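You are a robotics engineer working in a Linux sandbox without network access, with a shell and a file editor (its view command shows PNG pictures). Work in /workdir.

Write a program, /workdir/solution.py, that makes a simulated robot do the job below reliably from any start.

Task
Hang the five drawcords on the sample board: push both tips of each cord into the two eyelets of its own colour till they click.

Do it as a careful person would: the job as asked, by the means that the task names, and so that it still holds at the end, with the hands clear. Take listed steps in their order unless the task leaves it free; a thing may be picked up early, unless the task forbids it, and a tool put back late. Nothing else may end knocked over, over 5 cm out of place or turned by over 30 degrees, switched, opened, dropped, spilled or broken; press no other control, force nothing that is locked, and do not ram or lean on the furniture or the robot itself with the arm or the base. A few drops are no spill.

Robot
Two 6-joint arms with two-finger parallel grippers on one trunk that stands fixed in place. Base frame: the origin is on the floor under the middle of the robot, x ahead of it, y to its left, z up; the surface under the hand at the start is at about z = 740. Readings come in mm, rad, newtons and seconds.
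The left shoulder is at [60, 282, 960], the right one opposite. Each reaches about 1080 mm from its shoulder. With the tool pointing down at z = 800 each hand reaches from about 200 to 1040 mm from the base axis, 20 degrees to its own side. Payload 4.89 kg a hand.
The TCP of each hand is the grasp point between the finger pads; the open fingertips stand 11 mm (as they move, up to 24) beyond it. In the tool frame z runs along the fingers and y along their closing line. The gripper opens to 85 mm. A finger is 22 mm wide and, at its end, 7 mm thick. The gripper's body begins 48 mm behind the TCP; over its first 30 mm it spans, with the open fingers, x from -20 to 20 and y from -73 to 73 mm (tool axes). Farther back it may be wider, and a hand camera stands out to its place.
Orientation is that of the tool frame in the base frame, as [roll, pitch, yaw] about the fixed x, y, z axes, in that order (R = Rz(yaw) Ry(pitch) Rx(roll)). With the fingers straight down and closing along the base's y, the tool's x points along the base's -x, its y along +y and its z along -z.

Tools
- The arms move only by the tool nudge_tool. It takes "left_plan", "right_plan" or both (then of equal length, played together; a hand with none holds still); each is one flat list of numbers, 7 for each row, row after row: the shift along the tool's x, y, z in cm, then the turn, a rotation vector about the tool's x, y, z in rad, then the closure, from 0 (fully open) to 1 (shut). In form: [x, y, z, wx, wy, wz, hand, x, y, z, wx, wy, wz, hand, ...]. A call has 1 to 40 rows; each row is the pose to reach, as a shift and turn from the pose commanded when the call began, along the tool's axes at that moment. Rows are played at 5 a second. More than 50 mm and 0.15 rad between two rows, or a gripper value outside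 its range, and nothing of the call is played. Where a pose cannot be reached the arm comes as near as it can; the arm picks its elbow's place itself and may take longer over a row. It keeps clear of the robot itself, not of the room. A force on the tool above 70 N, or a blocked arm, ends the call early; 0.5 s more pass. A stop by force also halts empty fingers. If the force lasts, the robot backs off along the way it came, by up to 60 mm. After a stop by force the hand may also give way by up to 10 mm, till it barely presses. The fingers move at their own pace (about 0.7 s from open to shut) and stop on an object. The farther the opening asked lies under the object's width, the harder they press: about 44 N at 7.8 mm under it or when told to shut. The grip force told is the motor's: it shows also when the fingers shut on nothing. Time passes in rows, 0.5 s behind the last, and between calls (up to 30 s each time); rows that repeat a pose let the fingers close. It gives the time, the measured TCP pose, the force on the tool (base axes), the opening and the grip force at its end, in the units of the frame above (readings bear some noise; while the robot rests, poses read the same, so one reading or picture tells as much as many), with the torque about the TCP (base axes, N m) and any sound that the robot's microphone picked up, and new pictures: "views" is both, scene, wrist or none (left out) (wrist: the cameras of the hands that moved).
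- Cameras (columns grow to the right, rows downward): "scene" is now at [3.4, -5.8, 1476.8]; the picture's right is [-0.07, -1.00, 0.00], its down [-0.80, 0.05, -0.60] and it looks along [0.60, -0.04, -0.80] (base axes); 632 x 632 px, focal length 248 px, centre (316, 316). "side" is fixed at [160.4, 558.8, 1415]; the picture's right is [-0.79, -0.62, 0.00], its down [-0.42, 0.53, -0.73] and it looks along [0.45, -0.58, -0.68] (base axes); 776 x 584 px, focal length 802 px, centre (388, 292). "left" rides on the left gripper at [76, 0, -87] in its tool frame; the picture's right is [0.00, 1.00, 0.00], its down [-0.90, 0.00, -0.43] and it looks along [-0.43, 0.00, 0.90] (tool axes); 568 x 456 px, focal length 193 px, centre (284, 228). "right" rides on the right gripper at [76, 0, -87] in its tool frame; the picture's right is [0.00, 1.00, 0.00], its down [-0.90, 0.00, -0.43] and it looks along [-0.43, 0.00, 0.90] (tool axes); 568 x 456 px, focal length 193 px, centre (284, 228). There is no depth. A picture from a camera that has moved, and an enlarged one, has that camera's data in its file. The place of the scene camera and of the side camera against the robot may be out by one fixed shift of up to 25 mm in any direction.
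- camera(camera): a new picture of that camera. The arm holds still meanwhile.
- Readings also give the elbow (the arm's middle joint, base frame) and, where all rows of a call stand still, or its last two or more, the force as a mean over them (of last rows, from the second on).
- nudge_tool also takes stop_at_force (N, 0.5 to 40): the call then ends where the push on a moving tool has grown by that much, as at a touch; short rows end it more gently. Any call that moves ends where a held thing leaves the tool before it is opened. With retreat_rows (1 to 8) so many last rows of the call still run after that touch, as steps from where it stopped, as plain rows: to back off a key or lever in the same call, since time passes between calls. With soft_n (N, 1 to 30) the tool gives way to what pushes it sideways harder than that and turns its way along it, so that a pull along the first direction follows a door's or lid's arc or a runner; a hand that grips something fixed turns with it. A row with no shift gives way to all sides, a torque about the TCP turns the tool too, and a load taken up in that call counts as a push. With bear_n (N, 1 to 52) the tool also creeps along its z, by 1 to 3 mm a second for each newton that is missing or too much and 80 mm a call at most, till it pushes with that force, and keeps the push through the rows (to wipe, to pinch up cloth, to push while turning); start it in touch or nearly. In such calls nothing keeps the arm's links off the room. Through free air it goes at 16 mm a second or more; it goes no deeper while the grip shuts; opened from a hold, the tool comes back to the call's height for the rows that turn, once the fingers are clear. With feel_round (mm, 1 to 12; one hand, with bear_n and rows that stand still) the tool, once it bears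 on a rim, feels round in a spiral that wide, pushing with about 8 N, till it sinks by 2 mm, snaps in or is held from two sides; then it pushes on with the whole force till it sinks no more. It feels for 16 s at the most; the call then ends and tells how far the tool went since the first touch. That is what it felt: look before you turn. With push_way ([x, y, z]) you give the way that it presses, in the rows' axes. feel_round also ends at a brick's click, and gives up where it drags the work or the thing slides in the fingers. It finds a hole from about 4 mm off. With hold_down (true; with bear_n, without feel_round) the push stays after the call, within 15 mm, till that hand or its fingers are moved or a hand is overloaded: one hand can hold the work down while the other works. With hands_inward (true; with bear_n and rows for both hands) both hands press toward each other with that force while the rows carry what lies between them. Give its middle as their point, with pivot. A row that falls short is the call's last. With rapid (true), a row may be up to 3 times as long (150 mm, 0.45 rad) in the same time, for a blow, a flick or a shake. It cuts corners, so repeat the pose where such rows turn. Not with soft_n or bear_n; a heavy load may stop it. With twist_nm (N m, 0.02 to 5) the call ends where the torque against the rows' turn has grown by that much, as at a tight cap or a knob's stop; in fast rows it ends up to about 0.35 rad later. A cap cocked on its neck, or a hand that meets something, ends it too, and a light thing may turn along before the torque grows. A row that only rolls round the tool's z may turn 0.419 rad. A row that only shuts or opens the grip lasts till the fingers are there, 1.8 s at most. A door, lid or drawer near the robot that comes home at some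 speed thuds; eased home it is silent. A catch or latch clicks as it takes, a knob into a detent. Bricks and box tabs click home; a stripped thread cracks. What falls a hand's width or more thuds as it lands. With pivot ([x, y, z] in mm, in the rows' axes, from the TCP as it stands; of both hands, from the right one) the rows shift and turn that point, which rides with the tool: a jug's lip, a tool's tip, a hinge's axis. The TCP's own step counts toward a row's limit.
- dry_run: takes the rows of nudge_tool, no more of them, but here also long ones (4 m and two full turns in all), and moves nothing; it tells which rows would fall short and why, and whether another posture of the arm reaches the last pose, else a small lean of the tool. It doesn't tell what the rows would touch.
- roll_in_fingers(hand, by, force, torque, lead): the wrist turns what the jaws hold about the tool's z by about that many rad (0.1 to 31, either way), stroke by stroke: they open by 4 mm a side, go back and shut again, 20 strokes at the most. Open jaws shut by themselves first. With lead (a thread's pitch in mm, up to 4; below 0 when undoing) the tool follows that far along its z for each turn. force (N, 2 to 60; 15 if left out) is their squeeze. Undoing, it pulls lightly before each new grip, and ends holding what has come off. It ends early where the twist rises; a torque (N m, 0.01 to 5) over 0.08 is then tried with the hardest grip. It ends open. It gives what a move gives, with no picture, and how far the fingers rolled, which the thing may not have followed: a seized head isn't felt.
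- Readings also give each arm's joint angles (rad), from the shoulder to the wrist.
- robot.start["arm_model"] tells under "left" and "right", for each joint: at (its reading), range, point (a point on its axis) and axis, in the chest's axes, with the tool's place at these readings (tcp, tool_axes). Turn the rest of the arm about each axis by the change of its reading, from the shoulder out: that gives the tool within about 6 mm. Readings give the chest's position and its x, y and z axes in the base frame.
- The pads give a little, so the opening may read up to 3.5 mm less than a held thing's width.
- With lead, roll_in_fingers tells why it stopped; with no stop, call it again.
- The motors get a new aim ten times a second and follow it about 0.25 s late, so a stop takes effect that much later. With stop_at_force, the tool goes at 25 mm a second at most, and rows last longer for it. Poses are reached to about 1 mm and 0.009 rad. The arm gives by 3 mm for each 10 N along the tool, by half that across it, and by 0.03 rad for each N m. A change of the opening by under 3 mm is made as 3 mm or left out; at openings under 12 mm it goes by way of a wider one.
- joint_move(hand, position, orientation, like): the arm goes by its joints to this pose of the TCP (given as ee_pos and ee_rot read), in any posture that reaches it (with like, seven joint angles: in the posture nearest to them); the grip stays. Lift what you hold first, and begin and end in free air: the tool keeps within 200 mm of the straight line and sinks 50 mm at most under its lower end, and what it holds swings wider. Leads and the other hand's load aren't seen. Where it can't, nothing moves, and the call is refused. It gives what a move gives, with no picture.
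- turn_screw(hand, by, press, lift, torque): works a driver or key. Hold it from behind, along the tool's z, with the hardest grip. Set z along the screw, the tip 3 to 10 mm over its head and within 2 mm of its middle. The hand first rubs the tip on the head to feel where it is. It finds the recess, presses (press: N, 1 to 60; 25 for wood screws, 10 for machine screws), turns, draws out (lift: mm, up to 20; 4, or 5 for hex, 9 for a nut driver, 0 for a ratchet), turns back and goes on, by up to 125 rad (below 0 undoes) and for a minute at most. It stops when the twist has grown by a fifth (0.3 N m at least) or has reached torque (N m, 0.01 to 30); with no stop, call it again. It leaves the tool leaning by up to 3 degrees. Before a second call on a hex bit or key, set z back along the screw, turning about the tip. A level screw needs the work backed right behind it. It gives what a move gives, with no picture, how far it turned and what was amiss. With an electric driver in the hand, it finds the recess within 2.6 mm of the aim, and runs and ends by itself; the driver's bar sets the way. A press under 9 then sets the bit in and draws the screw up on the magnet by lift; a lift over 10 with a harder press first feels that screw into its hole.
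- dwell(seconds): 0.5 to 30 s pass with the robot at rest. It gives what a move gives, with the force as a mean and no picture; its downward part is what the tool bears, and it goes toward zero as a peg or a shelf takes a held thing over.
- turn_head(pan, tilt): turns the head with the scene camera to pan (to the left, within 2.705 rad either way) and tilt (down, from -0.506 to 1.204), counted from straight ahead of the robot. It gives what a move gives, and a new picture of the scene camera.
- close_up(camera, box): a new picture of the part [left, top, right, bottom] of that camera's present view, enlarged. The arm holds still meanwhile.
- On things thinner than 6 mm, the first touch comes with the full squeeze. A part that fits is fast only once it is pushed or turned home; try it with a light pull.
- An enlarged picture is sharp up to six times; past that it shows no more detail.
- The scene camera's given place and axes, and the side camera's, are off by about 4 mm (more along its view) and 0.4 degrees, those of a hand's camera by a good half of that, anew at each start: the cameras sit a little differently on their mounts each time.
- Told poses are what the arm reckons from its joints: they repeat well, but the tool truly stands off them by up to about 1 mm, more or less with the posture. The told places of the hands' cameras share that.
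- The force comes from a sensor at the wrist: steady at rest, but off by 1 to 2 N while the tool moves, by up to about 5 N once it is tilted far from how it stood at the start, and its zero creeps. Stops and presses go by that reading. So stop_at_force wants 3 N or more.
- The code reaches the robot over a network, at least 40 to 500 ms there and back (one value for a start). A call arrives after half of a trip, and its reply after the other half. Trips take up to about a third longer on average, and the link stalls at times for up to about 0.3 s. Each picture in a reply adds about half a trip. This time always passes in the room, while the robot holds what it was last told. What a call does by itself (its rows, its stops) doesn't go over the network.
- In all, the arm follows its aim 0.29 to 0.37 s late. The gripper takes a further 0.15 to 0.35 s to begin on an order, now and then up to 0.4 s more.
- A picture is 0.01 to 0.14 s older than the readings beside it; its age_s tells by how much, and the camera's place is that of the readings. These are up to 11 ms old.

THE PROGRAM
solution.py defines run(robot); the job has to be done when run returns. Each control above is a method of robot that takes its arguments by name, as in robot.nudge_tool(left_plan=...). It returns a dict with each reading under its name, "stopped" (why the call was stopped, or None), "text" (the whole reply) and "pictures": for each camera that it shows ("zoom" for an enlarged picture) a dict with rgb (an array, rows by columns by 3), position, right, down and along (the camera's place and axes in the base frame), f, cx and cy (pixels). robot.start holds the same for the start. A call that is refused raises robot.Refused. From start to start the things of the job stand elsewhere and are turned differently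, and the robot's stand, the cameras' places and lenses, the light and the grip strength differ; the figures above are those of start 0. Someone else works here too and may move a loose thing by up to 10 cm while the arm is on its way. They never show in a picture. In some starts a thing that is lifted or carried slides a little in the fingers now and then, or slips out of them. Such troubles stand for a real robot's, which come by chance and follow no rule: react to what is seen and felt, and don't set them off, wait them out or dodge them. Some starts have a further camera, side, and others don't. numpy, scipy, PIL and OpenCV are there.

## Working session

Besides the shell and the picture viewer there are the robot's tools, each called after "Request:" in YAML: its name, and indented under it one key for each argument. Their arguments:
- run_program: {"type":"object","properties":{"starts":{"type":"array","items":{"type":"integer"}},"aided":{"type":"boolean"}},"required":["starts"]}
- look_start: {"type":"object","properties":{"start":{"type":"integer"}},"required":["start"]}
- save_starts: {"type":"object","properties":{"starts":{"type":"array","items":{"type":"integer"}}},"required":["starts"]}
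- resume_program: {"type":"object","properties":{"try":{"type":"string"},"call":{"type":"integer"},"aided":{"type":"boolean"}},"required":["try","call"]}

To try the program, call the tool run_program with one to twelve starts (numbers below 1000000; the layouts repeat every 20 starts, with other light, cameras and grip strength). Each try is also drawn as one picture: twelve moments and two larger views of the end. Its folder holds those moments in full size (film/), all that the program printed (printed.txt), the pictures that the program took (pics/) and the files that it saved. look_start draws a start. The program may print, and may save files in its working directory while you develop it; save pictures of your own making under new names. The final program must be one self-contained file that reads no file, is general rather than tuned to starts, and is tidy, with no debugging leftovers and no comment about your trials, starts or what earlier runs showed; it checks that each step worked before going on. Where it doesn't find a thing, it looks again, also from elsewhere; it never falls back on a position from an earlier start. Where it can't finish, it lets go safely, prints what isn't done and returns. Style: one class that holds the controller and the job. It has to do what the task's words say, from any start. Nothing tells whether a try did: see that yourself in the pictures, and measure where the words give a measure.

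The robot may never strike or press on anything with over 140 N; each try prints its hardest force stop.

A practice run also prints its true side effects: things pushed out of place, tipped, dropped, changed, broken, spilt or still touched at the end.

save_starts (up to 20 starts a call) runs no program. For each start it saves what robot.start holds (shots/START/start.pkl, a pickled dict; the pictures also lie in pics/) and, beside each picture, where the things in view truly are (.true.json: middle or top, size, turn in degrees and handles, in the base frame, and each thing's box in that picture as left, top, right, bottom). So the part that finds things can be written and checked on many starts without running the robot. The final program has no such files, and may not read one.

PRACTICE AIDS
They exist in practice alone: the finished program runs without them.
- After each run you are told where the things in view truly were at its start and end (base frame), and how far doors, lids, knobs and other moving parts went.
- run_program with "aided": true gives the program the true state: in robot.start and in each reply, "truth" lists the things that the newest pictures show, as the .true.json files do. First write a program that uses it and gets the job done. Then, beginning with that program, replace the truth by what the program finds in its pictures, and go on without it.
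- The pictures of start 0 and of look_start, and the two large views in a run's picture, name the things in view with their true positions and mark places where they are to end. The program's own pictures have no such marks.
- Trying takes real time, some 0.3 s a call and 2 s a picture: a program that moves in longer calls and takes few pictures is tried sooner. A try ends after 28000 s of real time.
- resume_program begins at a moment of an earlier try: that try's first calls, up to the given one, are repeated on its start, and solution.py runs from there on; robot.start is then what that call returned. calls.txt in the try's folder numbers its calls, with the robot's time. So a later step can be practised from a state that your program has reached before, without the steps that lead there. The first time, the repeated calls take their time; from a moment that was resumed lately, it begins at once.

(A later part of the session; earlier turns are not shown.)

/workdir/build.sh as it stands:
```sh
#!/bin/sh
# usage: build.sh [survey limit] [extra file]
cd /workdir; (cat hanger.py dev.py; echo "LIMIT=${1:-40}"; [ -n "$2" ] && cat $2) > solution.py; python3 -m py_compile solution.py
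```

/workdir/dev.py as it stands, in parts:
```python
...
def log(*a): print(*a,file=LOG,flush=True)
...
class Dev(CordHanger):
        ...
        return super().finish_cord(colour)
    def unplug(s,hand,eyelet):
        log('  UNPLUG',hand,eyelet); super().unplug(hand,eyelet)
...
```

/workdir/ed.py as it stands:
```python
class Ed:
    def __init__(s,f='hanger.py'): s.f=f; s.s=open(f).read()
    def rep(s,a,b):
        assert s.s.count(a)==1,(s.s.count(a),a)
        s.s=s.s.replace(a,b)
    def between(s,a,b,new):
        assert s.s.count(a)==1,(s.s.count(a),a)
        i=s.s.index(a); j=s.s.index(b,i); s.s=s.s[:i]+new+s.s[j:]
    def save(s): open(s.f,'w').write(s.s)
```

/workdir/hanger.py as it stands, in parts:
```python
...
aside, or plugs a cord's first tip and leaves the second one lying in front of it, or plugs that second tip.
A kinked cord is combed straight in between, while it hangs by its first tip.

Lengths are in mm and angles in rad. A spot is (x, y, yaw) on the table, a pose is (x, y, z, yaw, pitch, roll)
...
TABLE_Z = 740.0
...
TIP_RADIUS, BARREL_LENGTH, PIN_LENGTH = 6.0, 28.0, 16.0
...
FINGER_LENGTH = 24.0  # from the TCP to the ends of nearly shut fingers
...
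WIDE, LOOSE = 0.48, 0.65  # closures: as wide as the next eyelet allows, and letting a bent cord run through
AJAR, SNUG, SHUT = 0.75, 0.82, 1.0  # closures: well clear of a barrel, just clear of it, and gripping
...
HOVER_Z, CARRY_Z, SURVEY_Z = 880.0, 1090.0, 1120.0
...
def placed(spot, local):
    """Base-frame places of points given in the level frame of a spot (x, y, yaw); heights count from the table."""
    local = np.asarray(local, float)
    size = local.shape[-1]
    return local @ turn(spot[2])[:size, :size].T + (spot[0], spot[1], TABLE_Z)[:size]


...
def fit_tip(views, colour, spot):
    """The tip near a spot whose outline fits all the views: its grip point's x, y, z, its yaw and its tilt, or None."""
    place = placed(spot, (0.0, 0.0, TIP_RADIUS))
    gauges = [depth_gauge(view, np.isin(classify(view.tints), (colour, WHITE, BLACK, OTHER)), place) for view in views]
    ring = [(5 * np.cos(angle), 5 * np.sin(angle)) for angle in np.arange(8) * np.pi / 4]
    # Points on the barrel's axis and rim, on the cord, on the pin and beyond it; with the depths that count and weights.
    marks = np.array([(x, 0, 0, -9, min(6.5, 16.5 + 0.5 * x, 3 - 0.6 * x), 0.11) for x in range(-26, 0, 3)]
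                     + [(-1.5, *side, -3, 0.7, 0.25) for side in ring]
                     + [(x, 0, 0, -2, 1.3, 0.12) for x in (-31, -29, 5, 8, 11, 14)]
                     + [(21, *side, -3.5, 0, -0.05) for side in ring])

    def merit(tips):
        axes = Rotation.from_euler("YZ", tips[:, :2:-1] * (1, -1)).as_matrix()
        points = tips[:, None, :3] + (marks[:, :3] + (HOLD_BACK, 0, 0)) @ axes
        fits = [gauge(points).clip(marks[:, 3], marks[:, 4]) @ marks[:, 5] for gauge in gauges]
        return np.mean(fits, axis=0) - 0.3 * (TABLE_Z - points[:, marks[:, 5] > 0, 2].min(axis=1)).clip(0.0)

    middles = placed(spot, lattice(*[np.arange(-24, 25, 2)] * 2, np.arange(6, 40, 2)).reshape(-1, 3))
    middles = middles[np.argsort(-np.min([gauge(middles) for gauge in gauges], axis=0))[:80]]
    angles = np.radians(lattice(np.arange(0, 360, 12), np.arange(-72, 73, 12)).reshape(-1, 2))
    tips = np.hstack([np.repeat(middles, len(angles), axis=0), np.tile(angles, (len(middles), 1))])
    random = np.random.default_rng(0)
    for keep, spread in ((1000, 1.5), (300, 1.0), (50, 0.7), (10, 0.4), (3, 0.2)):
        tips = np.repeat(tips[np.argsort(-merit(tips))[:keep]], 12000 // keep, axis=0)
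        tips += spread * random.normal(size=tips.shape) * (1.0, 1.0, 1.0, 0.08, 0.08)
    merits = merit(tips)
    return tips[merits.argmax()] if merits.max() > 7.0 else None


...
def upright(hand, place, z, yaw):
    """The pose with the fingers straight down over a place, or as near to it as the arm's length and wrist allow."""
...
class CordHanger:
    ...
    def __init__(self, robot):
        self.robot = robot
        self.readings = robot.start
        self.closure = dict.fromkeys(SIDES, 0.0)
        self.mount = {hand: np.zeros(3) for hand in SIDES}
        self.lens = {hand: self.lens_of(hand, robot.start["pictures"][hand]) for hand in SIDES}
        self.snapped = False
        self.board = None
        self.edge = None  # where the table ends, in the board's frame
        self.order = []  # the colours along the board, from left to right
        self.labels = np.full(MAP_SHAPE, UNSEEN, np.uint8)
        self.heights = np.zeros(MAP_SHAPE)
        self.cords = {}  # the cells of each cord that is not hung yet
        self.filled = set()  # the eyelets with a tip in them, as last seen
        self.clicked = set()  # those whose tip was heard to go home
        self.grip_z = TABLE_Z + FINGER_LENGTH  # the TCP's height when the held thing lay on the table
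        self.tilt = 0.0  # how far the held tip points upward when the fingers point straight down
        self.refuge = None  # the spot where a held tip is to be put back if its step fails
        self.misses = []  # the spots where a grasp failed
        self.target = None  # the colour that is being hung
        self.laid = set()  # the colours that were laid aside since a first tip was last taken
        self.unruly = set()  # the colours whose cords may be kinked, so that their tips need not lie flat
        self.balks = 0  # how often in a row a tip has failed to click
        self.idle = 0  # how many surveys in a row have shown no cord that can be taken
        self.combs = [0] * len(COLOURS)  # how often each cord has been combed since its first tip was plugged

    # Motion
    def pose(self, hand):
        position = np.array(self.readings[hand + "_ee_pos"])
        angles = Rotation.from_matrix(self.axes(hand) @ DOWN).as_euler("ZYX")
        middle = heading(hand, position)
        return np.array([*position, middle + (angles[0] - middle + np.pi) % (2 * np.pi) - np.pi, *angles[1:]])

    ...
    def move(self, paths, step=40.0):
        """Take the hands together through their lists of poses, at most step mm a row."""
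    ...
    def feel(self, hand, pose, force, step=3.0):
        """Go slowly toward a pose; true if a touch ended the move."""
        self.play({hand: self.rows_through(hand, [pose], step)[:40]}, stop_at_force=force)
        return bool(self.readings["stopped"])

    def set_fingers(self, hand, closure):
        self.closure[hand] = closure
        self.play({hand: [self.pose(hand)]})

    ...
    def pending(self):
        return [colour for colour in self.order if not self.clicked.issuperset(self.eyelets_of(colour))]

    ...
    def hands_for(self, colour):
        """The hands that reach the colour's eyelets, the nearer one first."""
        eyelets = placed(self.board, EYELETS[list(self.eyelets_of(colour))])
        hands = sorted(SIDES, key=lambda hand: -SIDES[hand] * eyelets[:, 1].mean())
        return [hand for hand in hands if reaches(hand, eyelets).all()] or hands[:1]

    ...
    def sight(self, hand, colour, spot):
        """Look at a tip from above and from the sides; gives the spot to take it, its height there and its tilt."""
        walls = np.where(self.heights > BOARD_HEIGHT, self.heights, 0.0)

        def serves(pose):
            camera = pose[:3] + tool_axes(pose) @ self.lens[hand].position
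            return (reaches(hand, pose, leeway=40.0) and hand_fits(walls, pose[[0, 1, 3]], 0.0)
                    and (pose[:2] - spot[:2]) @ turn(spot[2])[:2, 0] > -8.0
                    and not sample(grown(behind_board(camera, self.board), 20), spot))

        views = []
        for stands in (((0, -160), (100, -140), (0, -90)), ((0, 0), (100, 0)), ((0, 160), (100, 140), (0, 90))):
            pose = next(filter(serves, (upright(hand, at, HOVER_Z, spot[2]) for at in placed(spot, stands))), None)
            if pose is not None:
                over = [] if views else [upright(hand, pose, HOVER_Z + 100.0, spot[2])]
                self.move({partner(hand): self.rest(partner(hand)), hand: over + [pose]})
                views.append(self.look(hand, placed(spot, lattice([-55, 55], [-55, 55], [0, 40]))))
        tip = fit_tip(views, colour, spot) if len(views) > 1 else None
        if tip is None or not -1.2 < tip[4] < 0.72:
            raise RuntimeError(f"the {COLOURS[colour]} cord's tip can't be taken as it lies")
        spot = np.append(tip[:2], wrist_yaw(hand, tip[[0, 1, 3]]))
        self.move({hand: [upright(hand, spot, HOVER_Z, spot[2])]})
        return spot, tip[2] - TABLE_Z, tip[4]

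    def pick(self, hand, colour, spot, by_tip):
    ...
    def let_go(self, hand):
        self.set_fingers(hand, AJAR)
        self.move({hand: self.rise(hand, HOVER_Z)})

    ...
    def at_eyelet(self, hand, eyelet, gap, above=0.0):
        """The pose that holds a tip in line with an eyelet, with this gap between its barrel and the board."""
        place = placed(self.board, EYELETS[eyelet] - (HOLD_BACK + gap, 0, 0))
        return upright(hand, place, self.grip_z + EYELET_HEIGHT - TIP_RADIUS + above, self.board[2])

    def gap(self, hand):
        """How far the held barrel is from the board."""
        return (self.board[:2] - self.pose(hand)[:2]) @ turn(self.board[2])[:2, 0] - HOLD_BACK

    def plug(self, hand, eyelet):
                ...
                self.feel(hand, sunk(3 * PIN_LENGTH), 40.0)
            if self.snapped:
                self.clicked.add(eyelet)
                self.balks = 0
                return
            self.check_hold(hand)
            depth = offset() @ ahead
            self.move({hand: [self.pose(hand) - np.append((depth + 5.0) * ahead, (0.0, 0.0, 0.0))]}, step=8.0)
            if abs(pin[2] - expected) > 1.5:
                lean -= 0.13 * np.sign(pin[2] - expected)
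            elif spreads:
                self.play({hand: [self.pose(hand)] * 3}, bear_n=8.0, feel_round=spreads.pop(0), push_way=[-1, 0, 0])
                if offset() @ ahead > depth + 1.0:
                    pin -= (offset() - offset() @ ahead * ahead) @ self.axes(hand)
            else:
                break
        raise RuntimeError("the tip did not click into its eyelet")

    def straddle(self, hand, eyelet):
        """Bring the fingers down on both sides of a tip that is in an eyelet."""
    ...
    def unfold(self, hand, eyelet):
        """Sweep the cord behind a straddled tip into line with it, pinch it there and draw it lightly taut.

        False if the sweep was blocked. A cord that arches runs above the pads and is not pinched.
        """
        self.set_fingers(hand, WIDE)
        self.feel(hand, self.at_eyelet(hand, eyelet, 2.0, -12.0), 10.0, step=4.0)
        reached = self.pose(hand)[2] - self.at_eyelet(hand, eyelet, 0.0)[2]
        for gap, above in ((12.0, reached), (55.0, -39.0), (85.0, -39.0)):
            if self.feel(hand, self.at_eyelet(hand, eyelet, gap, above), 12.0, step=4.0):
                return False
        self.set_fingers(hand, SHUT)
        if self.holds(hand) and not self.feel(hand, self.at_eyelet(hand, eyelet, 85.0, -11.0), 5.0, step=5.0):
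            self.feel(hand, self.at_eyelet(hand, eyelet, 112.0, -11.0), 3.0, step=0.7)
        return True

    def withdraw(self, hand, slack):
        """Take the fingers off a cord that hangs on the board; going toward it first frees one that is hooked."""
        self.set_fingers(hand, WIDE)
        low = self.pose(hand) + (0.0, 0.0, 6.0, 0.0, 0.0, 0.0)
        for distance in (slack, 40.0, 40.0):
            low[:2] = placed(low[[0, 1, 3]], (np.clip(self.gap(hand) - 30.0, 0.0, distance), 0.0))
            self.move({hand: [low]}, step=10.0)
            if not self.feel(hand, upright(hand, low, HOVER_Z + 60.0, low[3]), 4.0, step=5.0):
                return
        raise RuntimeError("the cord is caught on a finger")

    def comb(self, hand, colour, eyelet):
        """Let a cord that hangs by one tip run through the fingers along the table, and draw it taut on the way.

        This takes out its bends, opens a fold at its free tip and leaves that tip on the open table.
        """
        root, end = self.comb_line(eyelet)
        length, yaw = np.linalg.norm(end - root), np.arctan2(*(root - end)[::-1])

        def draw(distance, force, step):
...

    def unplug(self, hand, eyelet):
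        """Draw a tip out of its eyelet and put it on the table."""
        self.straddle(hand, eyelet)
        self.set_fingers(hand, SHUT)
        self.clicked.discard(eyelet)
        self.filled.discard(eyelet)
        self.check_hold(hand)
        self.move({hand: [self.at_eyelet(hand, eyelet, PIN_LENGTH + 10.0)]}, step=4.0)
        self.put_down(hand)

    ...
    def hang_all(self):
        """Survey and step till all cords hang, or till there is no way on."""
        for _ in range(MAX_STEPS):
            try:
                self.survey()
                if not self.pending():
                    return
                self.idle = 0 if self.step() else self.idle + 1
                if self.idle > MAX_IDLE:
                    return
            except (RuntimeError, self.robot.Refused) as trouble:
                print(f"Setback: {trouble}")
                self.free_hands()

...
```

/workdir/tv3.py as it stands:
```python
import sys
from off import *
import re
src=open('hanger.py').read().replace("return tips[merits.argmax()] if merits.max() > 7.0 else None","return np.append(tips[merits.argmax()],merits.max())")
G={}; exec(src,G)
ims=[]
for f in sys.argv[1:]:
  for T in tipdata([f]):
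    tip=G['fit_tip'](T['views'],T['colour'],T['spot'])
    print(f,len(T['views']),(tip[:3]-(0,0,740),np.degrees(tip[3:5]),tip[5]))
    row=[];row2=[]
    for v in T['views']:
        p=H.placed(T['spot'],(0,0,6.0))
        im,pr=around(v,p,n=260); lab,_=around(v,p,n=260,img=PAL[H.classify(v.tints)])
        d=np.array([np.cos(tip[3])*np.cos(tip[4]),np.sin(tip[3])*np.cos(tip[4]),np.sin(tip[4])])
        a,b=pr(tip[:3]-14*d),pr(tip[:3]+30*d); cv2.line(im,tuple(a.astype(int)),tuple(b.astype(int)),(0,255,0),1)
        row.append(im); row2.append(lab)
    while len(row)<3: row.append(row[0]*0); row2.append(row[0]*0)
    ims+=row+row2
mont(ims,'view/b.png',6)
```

```bash
cd /workdir && grep -A36 "SURVEY 10 " runs/065_start347/log.txt | tail -29 | cut -c1-175 | sed 's/(left hand): the force on the tool.*muc/STOP/'; grep -A26 "SURVEY 11 " runs/065_start347/log.txt | tail -18 | cut -c1-175; python3 tv3.py runs/065_start347/tip10.pkl runs/065_start331/tip11.pkl;  grep -A14 "SURVEY 11 " runs/065_start331/log.txt | tail -7 | cut -c1-175
```

```text
    193 418.0 l 4 [444.4 200.4 880.7  -0.   -0.    0. ] err [-0.13 -0.41  0.7 ] F [-0.5, 0.1, 0.3] w 20.8   
    195 424.2 l 20 [445.1   42.2  879.6   -2.34   0.    -0.  ] err [ 0.74  0.01 -0.4 ] F [-0.3, 0.1, 0.0] w 20.8   
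  SIGHT yaw -133 h 6.0 tilt 4
    196 426.1 l 4 [443.5   42.   784.1   -2.34   0.    -0.  ] err [-0.86 -0.19  0.1 ] F [0.4, 0.4, 0.6] w 20.8   
    197 428.8 l 9 [444.4   42.4  763.6   -2.34   0.    -0.  ] err [0.04 0.21 5.6 ] F [-0.8, 0.0, 1.4] w 20.8 {'stop_at_force': 4.0}  9 (left hand): the force on the tool chang
    198 430.1 l 1 [444.1   42.1  764.8   -2.34   0.    -0.  ] err [-0.26 -0.09  0.2 ] F [-0.2, 0.0, -0.1] w 20.8   
    199 431.8 l 1 [444.3   42.1  764.9   -2.33  -0.    -0.01] err [0.2 0.  0.1] F [-0.1, -0.2, 0.5] w 12.0   
    200 437.4 l 23 [648.9  130.4  810.8   -0.01  -0.    -0.  ] err [ 0.54 -0.93  0.19] F [-0.3, 0.0, 0.4] w 12.0   
    201 438.6 l 1 [656.   131.7  810.7   -0.     0.08  -0.  ] err [-0.81  0.39  0.15] F [-0.3, 0.1, 0.3] w 12.0   
    202 440.9 l 18 [663.8  131.1  809.8    0.     0.08  -0.  ] err [-46.01  -0.06  -0.75] F [-1.1, 0.0, 0.1] w 11.7 {'stop_at_force': 22.0}  7 (left hand): the force on the to
    203 442.2 l 1 [657.8  131.3  810.4    0.     0.07  -0.  ] err [0.86 0.18 0.6 ] F [-0.2, -0.3, 0.2] w 11.7   
    204 448.2 l 3 [672.1  132.5  812.     0.     0.09   0.02] err [14.3  1.2  1.6] F [-2.3, 1.0, -0.4] w 12.0 {'bear_n': 8.0, 'feel_round': 4.0, 'push_way': [-1, 0, 0]}  3 (le
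    205 449.7 l 2 [656.8  133.1  811.6    0.     0.08   0.  ] err [-0.01  0.09 -0.11] F [0.1, -0.7, 0.2] w 11.7   
    206 452.7 l 18 [677.   132.6  810.8    0.     0.09   0.  ] err [-32.81  -0.26  -0.91] F [-1.0, 0.8, -0.7] w 11.7 {'stop_at_force': 22.0}  11 (left hand): the force on the 
    207 454.8 l 11 [677.2  132.9  810.6   -0.     0.07  -0.  ] err [-32.61   0.04  -1.11] F [-5.6, 1.7, 0.0] w 11.7 {'stop_at_force': 40.0}  6 (left hand): the force on the to
    208 456.4 l 3 [657.7  132.1  812.    -0.01   0.07  -0.  ] err [ 0.95 -0.86  1.4 ] F [0.5, 0.1, 0.3] w 11.7   
    209 465.7 l 3 [675.8  133.3  810.7   -0.02   0.08   0.  ] err [18.1  1.2 -1.3] F [-2.5, 0.1, -1.1] w 11.7 {'bear_n': 8.0, 'feel_round': 9.0, 'push_way': [-1, 0, 0]}  3 (le
    210 467.4 l 3 [656.8  133.4  811.4   -0.01   0.07   0.  ] err [-0.01  0.39 -0.31] F [0.0, 0.2, 0.0] w 11.7   
    211 470.5 l 18 [676.9  132.9  810.8   -0.     0.08   0.01] err [-32.91   0.04  -0.91] F [-2.8, 1.3, 0.0] w 11.7 {'stop_at_force': 22.0}  11 (left hand): the force on the t
    212 472.6 l 11 [677.   132.9  810.7    0.     0.08   0.  ] err [-32.81   0.04  -1.01] F [-5.7, 1.2, 0.7] w 11.7 {'stop_at_force': 40.0}  6 (left hand): the force on the to
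    213 474.2 l 3 [658.4  133.3  812.2    0.     0.08   0.  ] err [1.57 0.34 1.5 ] F [0.2, -0.7, -0.2] w 11.7   
  PLUG left 1 False t 36.8 seat [-17.96   2.04   1.59   0.     0.08   0.  ]
  SETBACK the tip did not click into its eyelet
    214 480.4 l 26 [443.5   41.9  789.4   -2.33  -0.     0.01] err [-0.8  -0.2  -0.21] F [0.0, 0.3, 0.1] w 11.7   
    215 483.2 l 9 [444.    41.9  764.5   -2.33   0.01  -0.  ] err [-0.3  -0.2  -0.11] F [-0.8, 0.4, 2.5] w 11.7 {'stop_at_force': 4.0}  
    216 484.9 l 1 [444.1   41.9  764.4   -2.34   0.01  -0.  ] err [ 0.1  0.  -0.1] F [0.2, -0.4, -0.3] w 21.6   
    217 486.7 l 4 [444.3   42.7  880.5   -2.34  -0.    -0.  ] err [0.2 0.8 0.5] F [-0.1, -0.5, 0.1] w 21.6   
    218 487.9 r 1 [ 470.3 -329.8 1120.4   -0.     0.    -0. ] err [0. 0. 0.] F [0.4, 0.2, 1.4] w 21.6   
    219 492.9 l 20 [ 550.6   162.9  1119.4     0.01    0.26    0.  ] err [ 0.15  1.29 -0.6 ] F [-1.4, 0.4, 0.0] w 21.6   
    231 513.0 l 19 [450.8   46.   879.3   -2.28   0.01   0.  ] err [-0.6  -0.46 -0.7 ] F [0.1, 0.6, 0.2] w 21.6   
  SIGHT yaw -130 h 6.2 tilt 3
    232 514.8 l 4 [451.2   46.4  783.9   -2.28   0.    -0.01] err [-0.2  -0.06 -0.1 ] F [-0.1, -0.2, 0.7] w 21.6   
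    233 517.6 l 9 [451.3   46.3  763.6   -2.28   0.    -0.  ] err [-0.1  -0.16  5.6 ] F [0.8, 0.5, 1.7] w 21.6 {'stop_at_force': 4.0}  9 (left hand): the force on the tool cha
    234 518.8 l 1 [451.1   47.4  764.4   -2.28  -0.     0.  ] err [-0.3   0.94 -0.2 ] F [0.0, -0.4, -0.1] w 21.6   
    235 520.7 l 1 [451.1   47.3  764.5   -2.28  -0.     0.  ] err [ 0.  -0.1  0.1] F [0.0, -0.6, -0.1] w 12.0   
    236 526.3 l 23 [649.1  130.5  810.8   -0.01  -0.    -0.  ] err [ 0.74 -0.83  0.38] F [0.4, 0.0, 0.5] w 12.0   
    237 527.5 l 1 [656.5  131.3  810.7    0.     0.07  -0.  ] err [-0.14 -0.01  0.33] F [-0.8, -0.1, -0.4] w 12.0   
    238 529.7 l 18 [663.6  131.2  810.2    0.     0.08   0.  ] err [-46.04   0.03  -0.17] F [-0.5, 0.4, -0.1] w 12.0 {'stop_at_force': 22.0}  7 (left hand): the force on the t
    239 531.0 l 1 [656.6  131.3  810.4    0.     0.07   0.  ] err [-0.2   0.08  0.2 ] F [-0.4, 0.9, 0.2] w 12.0   
    240 536.8 l 3 [672.4  132.5  811.5    0.01   0.08   0.01] err [15.8  1.2  1.1] F [-2.5, 0.7, -0.5] w 12.0 {'bear_n': 8.0, 'feel_round': 4.0, 'push_way': [-1, 0, 0]}  3 (le
    241 538.2 l 2 [657.2  133.3  810.9   -0.     0.07   0.  ] err [ 0.55  0.42 -0.29] F [-0.2, -0.7, 0.4] w 12.0   
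    242 541.3 l 18 [677.2  132.8  810.5    0.     0.07  -0.  ] err [-32.45   0.07  -0.69] F [-0.6, 0.1, -0.8] w 12.0 {'stop_at_force': 22.0}  11 (left hand): the force on the 
  PLUG left 1 True t 15.0 seat [ 0.84  1.54  0.08  0.    0.07 -0.  ]
    243 542.9 l 1 [677.2  132.8  810.6   -0.     0.07  -0.  ] err [0.  0.  0.1] F [-0.4, -0.2, 0.3] w 44.5   
    244 544.7 l 4 [674.9  131.   798.6   -0.     0.    -0.01] err [ 0.54 -0.26  0.18] F [-0.1, 0.1, 0.6] w 44.5 {'stop_at_force': 10.0}  
    245 546.4 l 3 [664.   131.5  798.7   -0.01  -0.     0.  ] err [-0.36  0.21  0.1 ] F [0.2, 0.0, -0.3] w 44.5 {'stop_at_force': 12.0}  
    246 550.0 l 13 [621.7 131.5 771.6  -0.   -0.    0. ] err [0.34 0.09 0.18] F [-0.1, -0.1, 0.4] w 44.5 {'stop_at_force': 12.0}  
runs/065_start347/tip10.pkl 3 (array([444.36,  42.19,   5.99]), array([226.08,   4.45]), np.float64(8.85441676621947))
runs/065_start331/tip11.pkl 3 (array([490.97, -93.64,   9.96]), array([296.67,  31.98]), np.float64(9.265212884069548))
    250 459.8 r 10 [490.4  -93.7  880.1   -1.11   0.     0.  ] err [-0.57 -0.06  0.1 ] F [0.3, 0.3, 0.5] w 20.8   
  SIGHT yaw -63 h 10.0 tilt 31
    251 461.8 r 6 [482.4  -78.6  784.    -1.1   -0.48  -0.01] err [-0.62 -0.79 -0.13] F [0.7, 0.4, -0.3] w 20.8   
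    252 464.1 r 9 [486.7  -84.7  770.8   -1.11  -0.48   0.  ] err [-1.69  3.8   9.76] F [-0.3, 0.5, 2.2] w 20.8 {'stop_at_force': 4.0}  8 (right hand): the force on the tool c
  SETBACK the fingers did not come down on the table
    253 465.3 l 1 [ 470.   330.2 1120.3   -0.    -0.     0. ] err [0. 0. 0.] F [-0.1, -0.5, 0.3] w 21.6   
    254 466.4 r 1 [486.7  -84.6  770.8   -1.11  -0.48   0.  ] err [0. 0. 0.] F [0.0, 0.1, 1.9] w 20.8   
```

View /workdir/view/b.png

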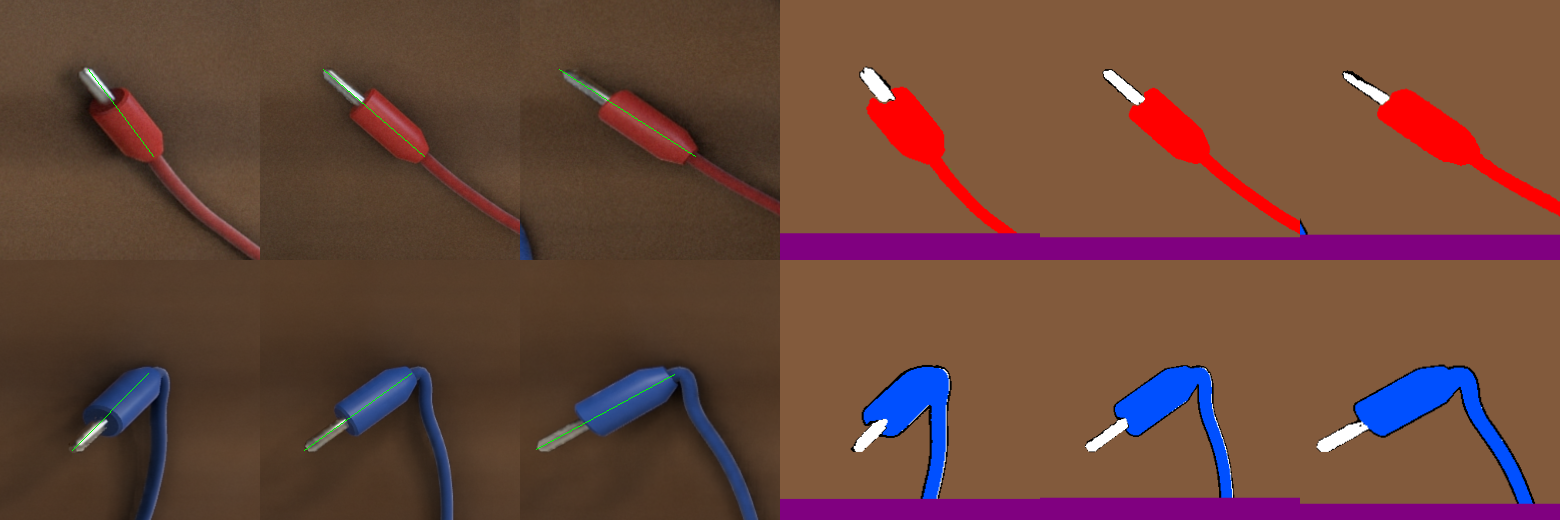

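```bash
cd /workdir && python3 - <<'E'
from ed import Ed
e=Ed()
e.rep('''    # Points on the barrel's axis and rim, on the cord, on the pin and beyond it; with the depths that count and weights.
''','''    # Points on the barrel's axis and rim, on the cord and the pin, and beyond; with the depths that count, and weights.
''')
e.rep('''        return spot, tip[2] - TABLE_Z, tip[4]
''','''        return spot, tip[2] - TABLE_Z, tip[4] if abs(tip[4]) > 0.09 else 0.0
''')
e.rep('''            if abs(pin[2] - expected) > 1.5:
                lean -= 0.13 * np.sign(pin[2] - expected)
''','''            if abs(pin[2] - expected) > 0.9:
                lean -= 0.11 * np.sign(pin[2] - expected)
''')
e.between('    def withdraw(self, hand, slack):','    def comb(self','''    def withdraw(self, hand, slack):
        """Take the fingers off a cord that hangs on the board; going toward it first frees one that is hooked."""
        low = self.pose(hand) + (0.0, 0.0, 6.0, 0.0, 0.0, 0.0)
        for closure, distance, force in ((WIDE, slack, 4.0), (AJAR, 40.0, 6.0), (WIDE, 40.0, 8.0), (AJAR, 0.0, 14.0)):
            self.set_fingers(hand, closure)
            low[:2] = placed(low[[0, 1, 3]], (np.clip(self.gap(hand) - 30.0, 0.0, distance), 0.0))
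            self.move({hand: [low]}, step=10.0)
            if not self.feel(hand, upright(hand, low, HOVER_Z + 60.0, low[3]), force, step=5.0):
                return
        raise RuntimeError("the cord is caught on a finger")

''')
e.rep('''        self.set_fingers(hand, WIDE)
        self.feel(hand, self.at_eyelet(hand, eyelet, 2.0, -12.0)''','''        self.strained.add(eyelet)
        self.set_fingers(hand, WIDE)
        self.feel(hand, self.at_eyelet(hand, eyelet, 2.0, -12.0)''')
e.rep('''        self.grip_z = TABLE_Z + FINGER_LENGTH  # the''','''        self.strained = set()  # those whose cord has been pulled on
        self.grip_z = TABLE_Z + FINGER_LENGTH  # the''')
e.rep('''    def unplug(self, hand, eyelet):''','''    def press_home(self, hand, eyelet):
        """Push a tip in again, since a pull on its cord may have drawn it out a little."""
        self.straddle(hand, eyelet)
        self.set_fingers(hand, SHUT)
        self.feel(hand, self.at_eyelet(hand, eyelet, -PIN_LENGTH), 22.0)
        self.let_go(hand)

    def unplug(self, hand, eyelet):''')
e.rep('''        self.refuge = None
        for self.target in self.pending():
            if self.is_anchored''','''        self.refuge = None
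        if not self.pending():
            while self.strained:
                eyelet = self.strained.pop()
                self.target = self.order[eyelet // 2]
                self.press_home(self.hands_for(self.target)[0], eyelet)
            return True
        for self.target in self.pending():
            if self.is_anchored''')
e.rep('''                if not self.pending():
                    return
''','''                if not self.pending() and not self.strained:
                    return
''')
e.rep('''A kinked cord is combed straight in between, while it hangs by its first tip.
''','''A kinked cord is combed straight in between, while it hangs by its first tip, and is pressed home again at the end.
''')
e.save()
d=Ed('dev.py')
d.rep("    def unplug(s,hand,eyelet):","    def press_home(s,hand,eyelet):\n        log('  PRESS',hand,eyelet); super().press_home(hand,eyelet)\n    def unplug(s,hand,eyelet):")
d.save()
E
awk 'length>120' hanger.py; ./build.sh 45
```

```text
(no output)
```

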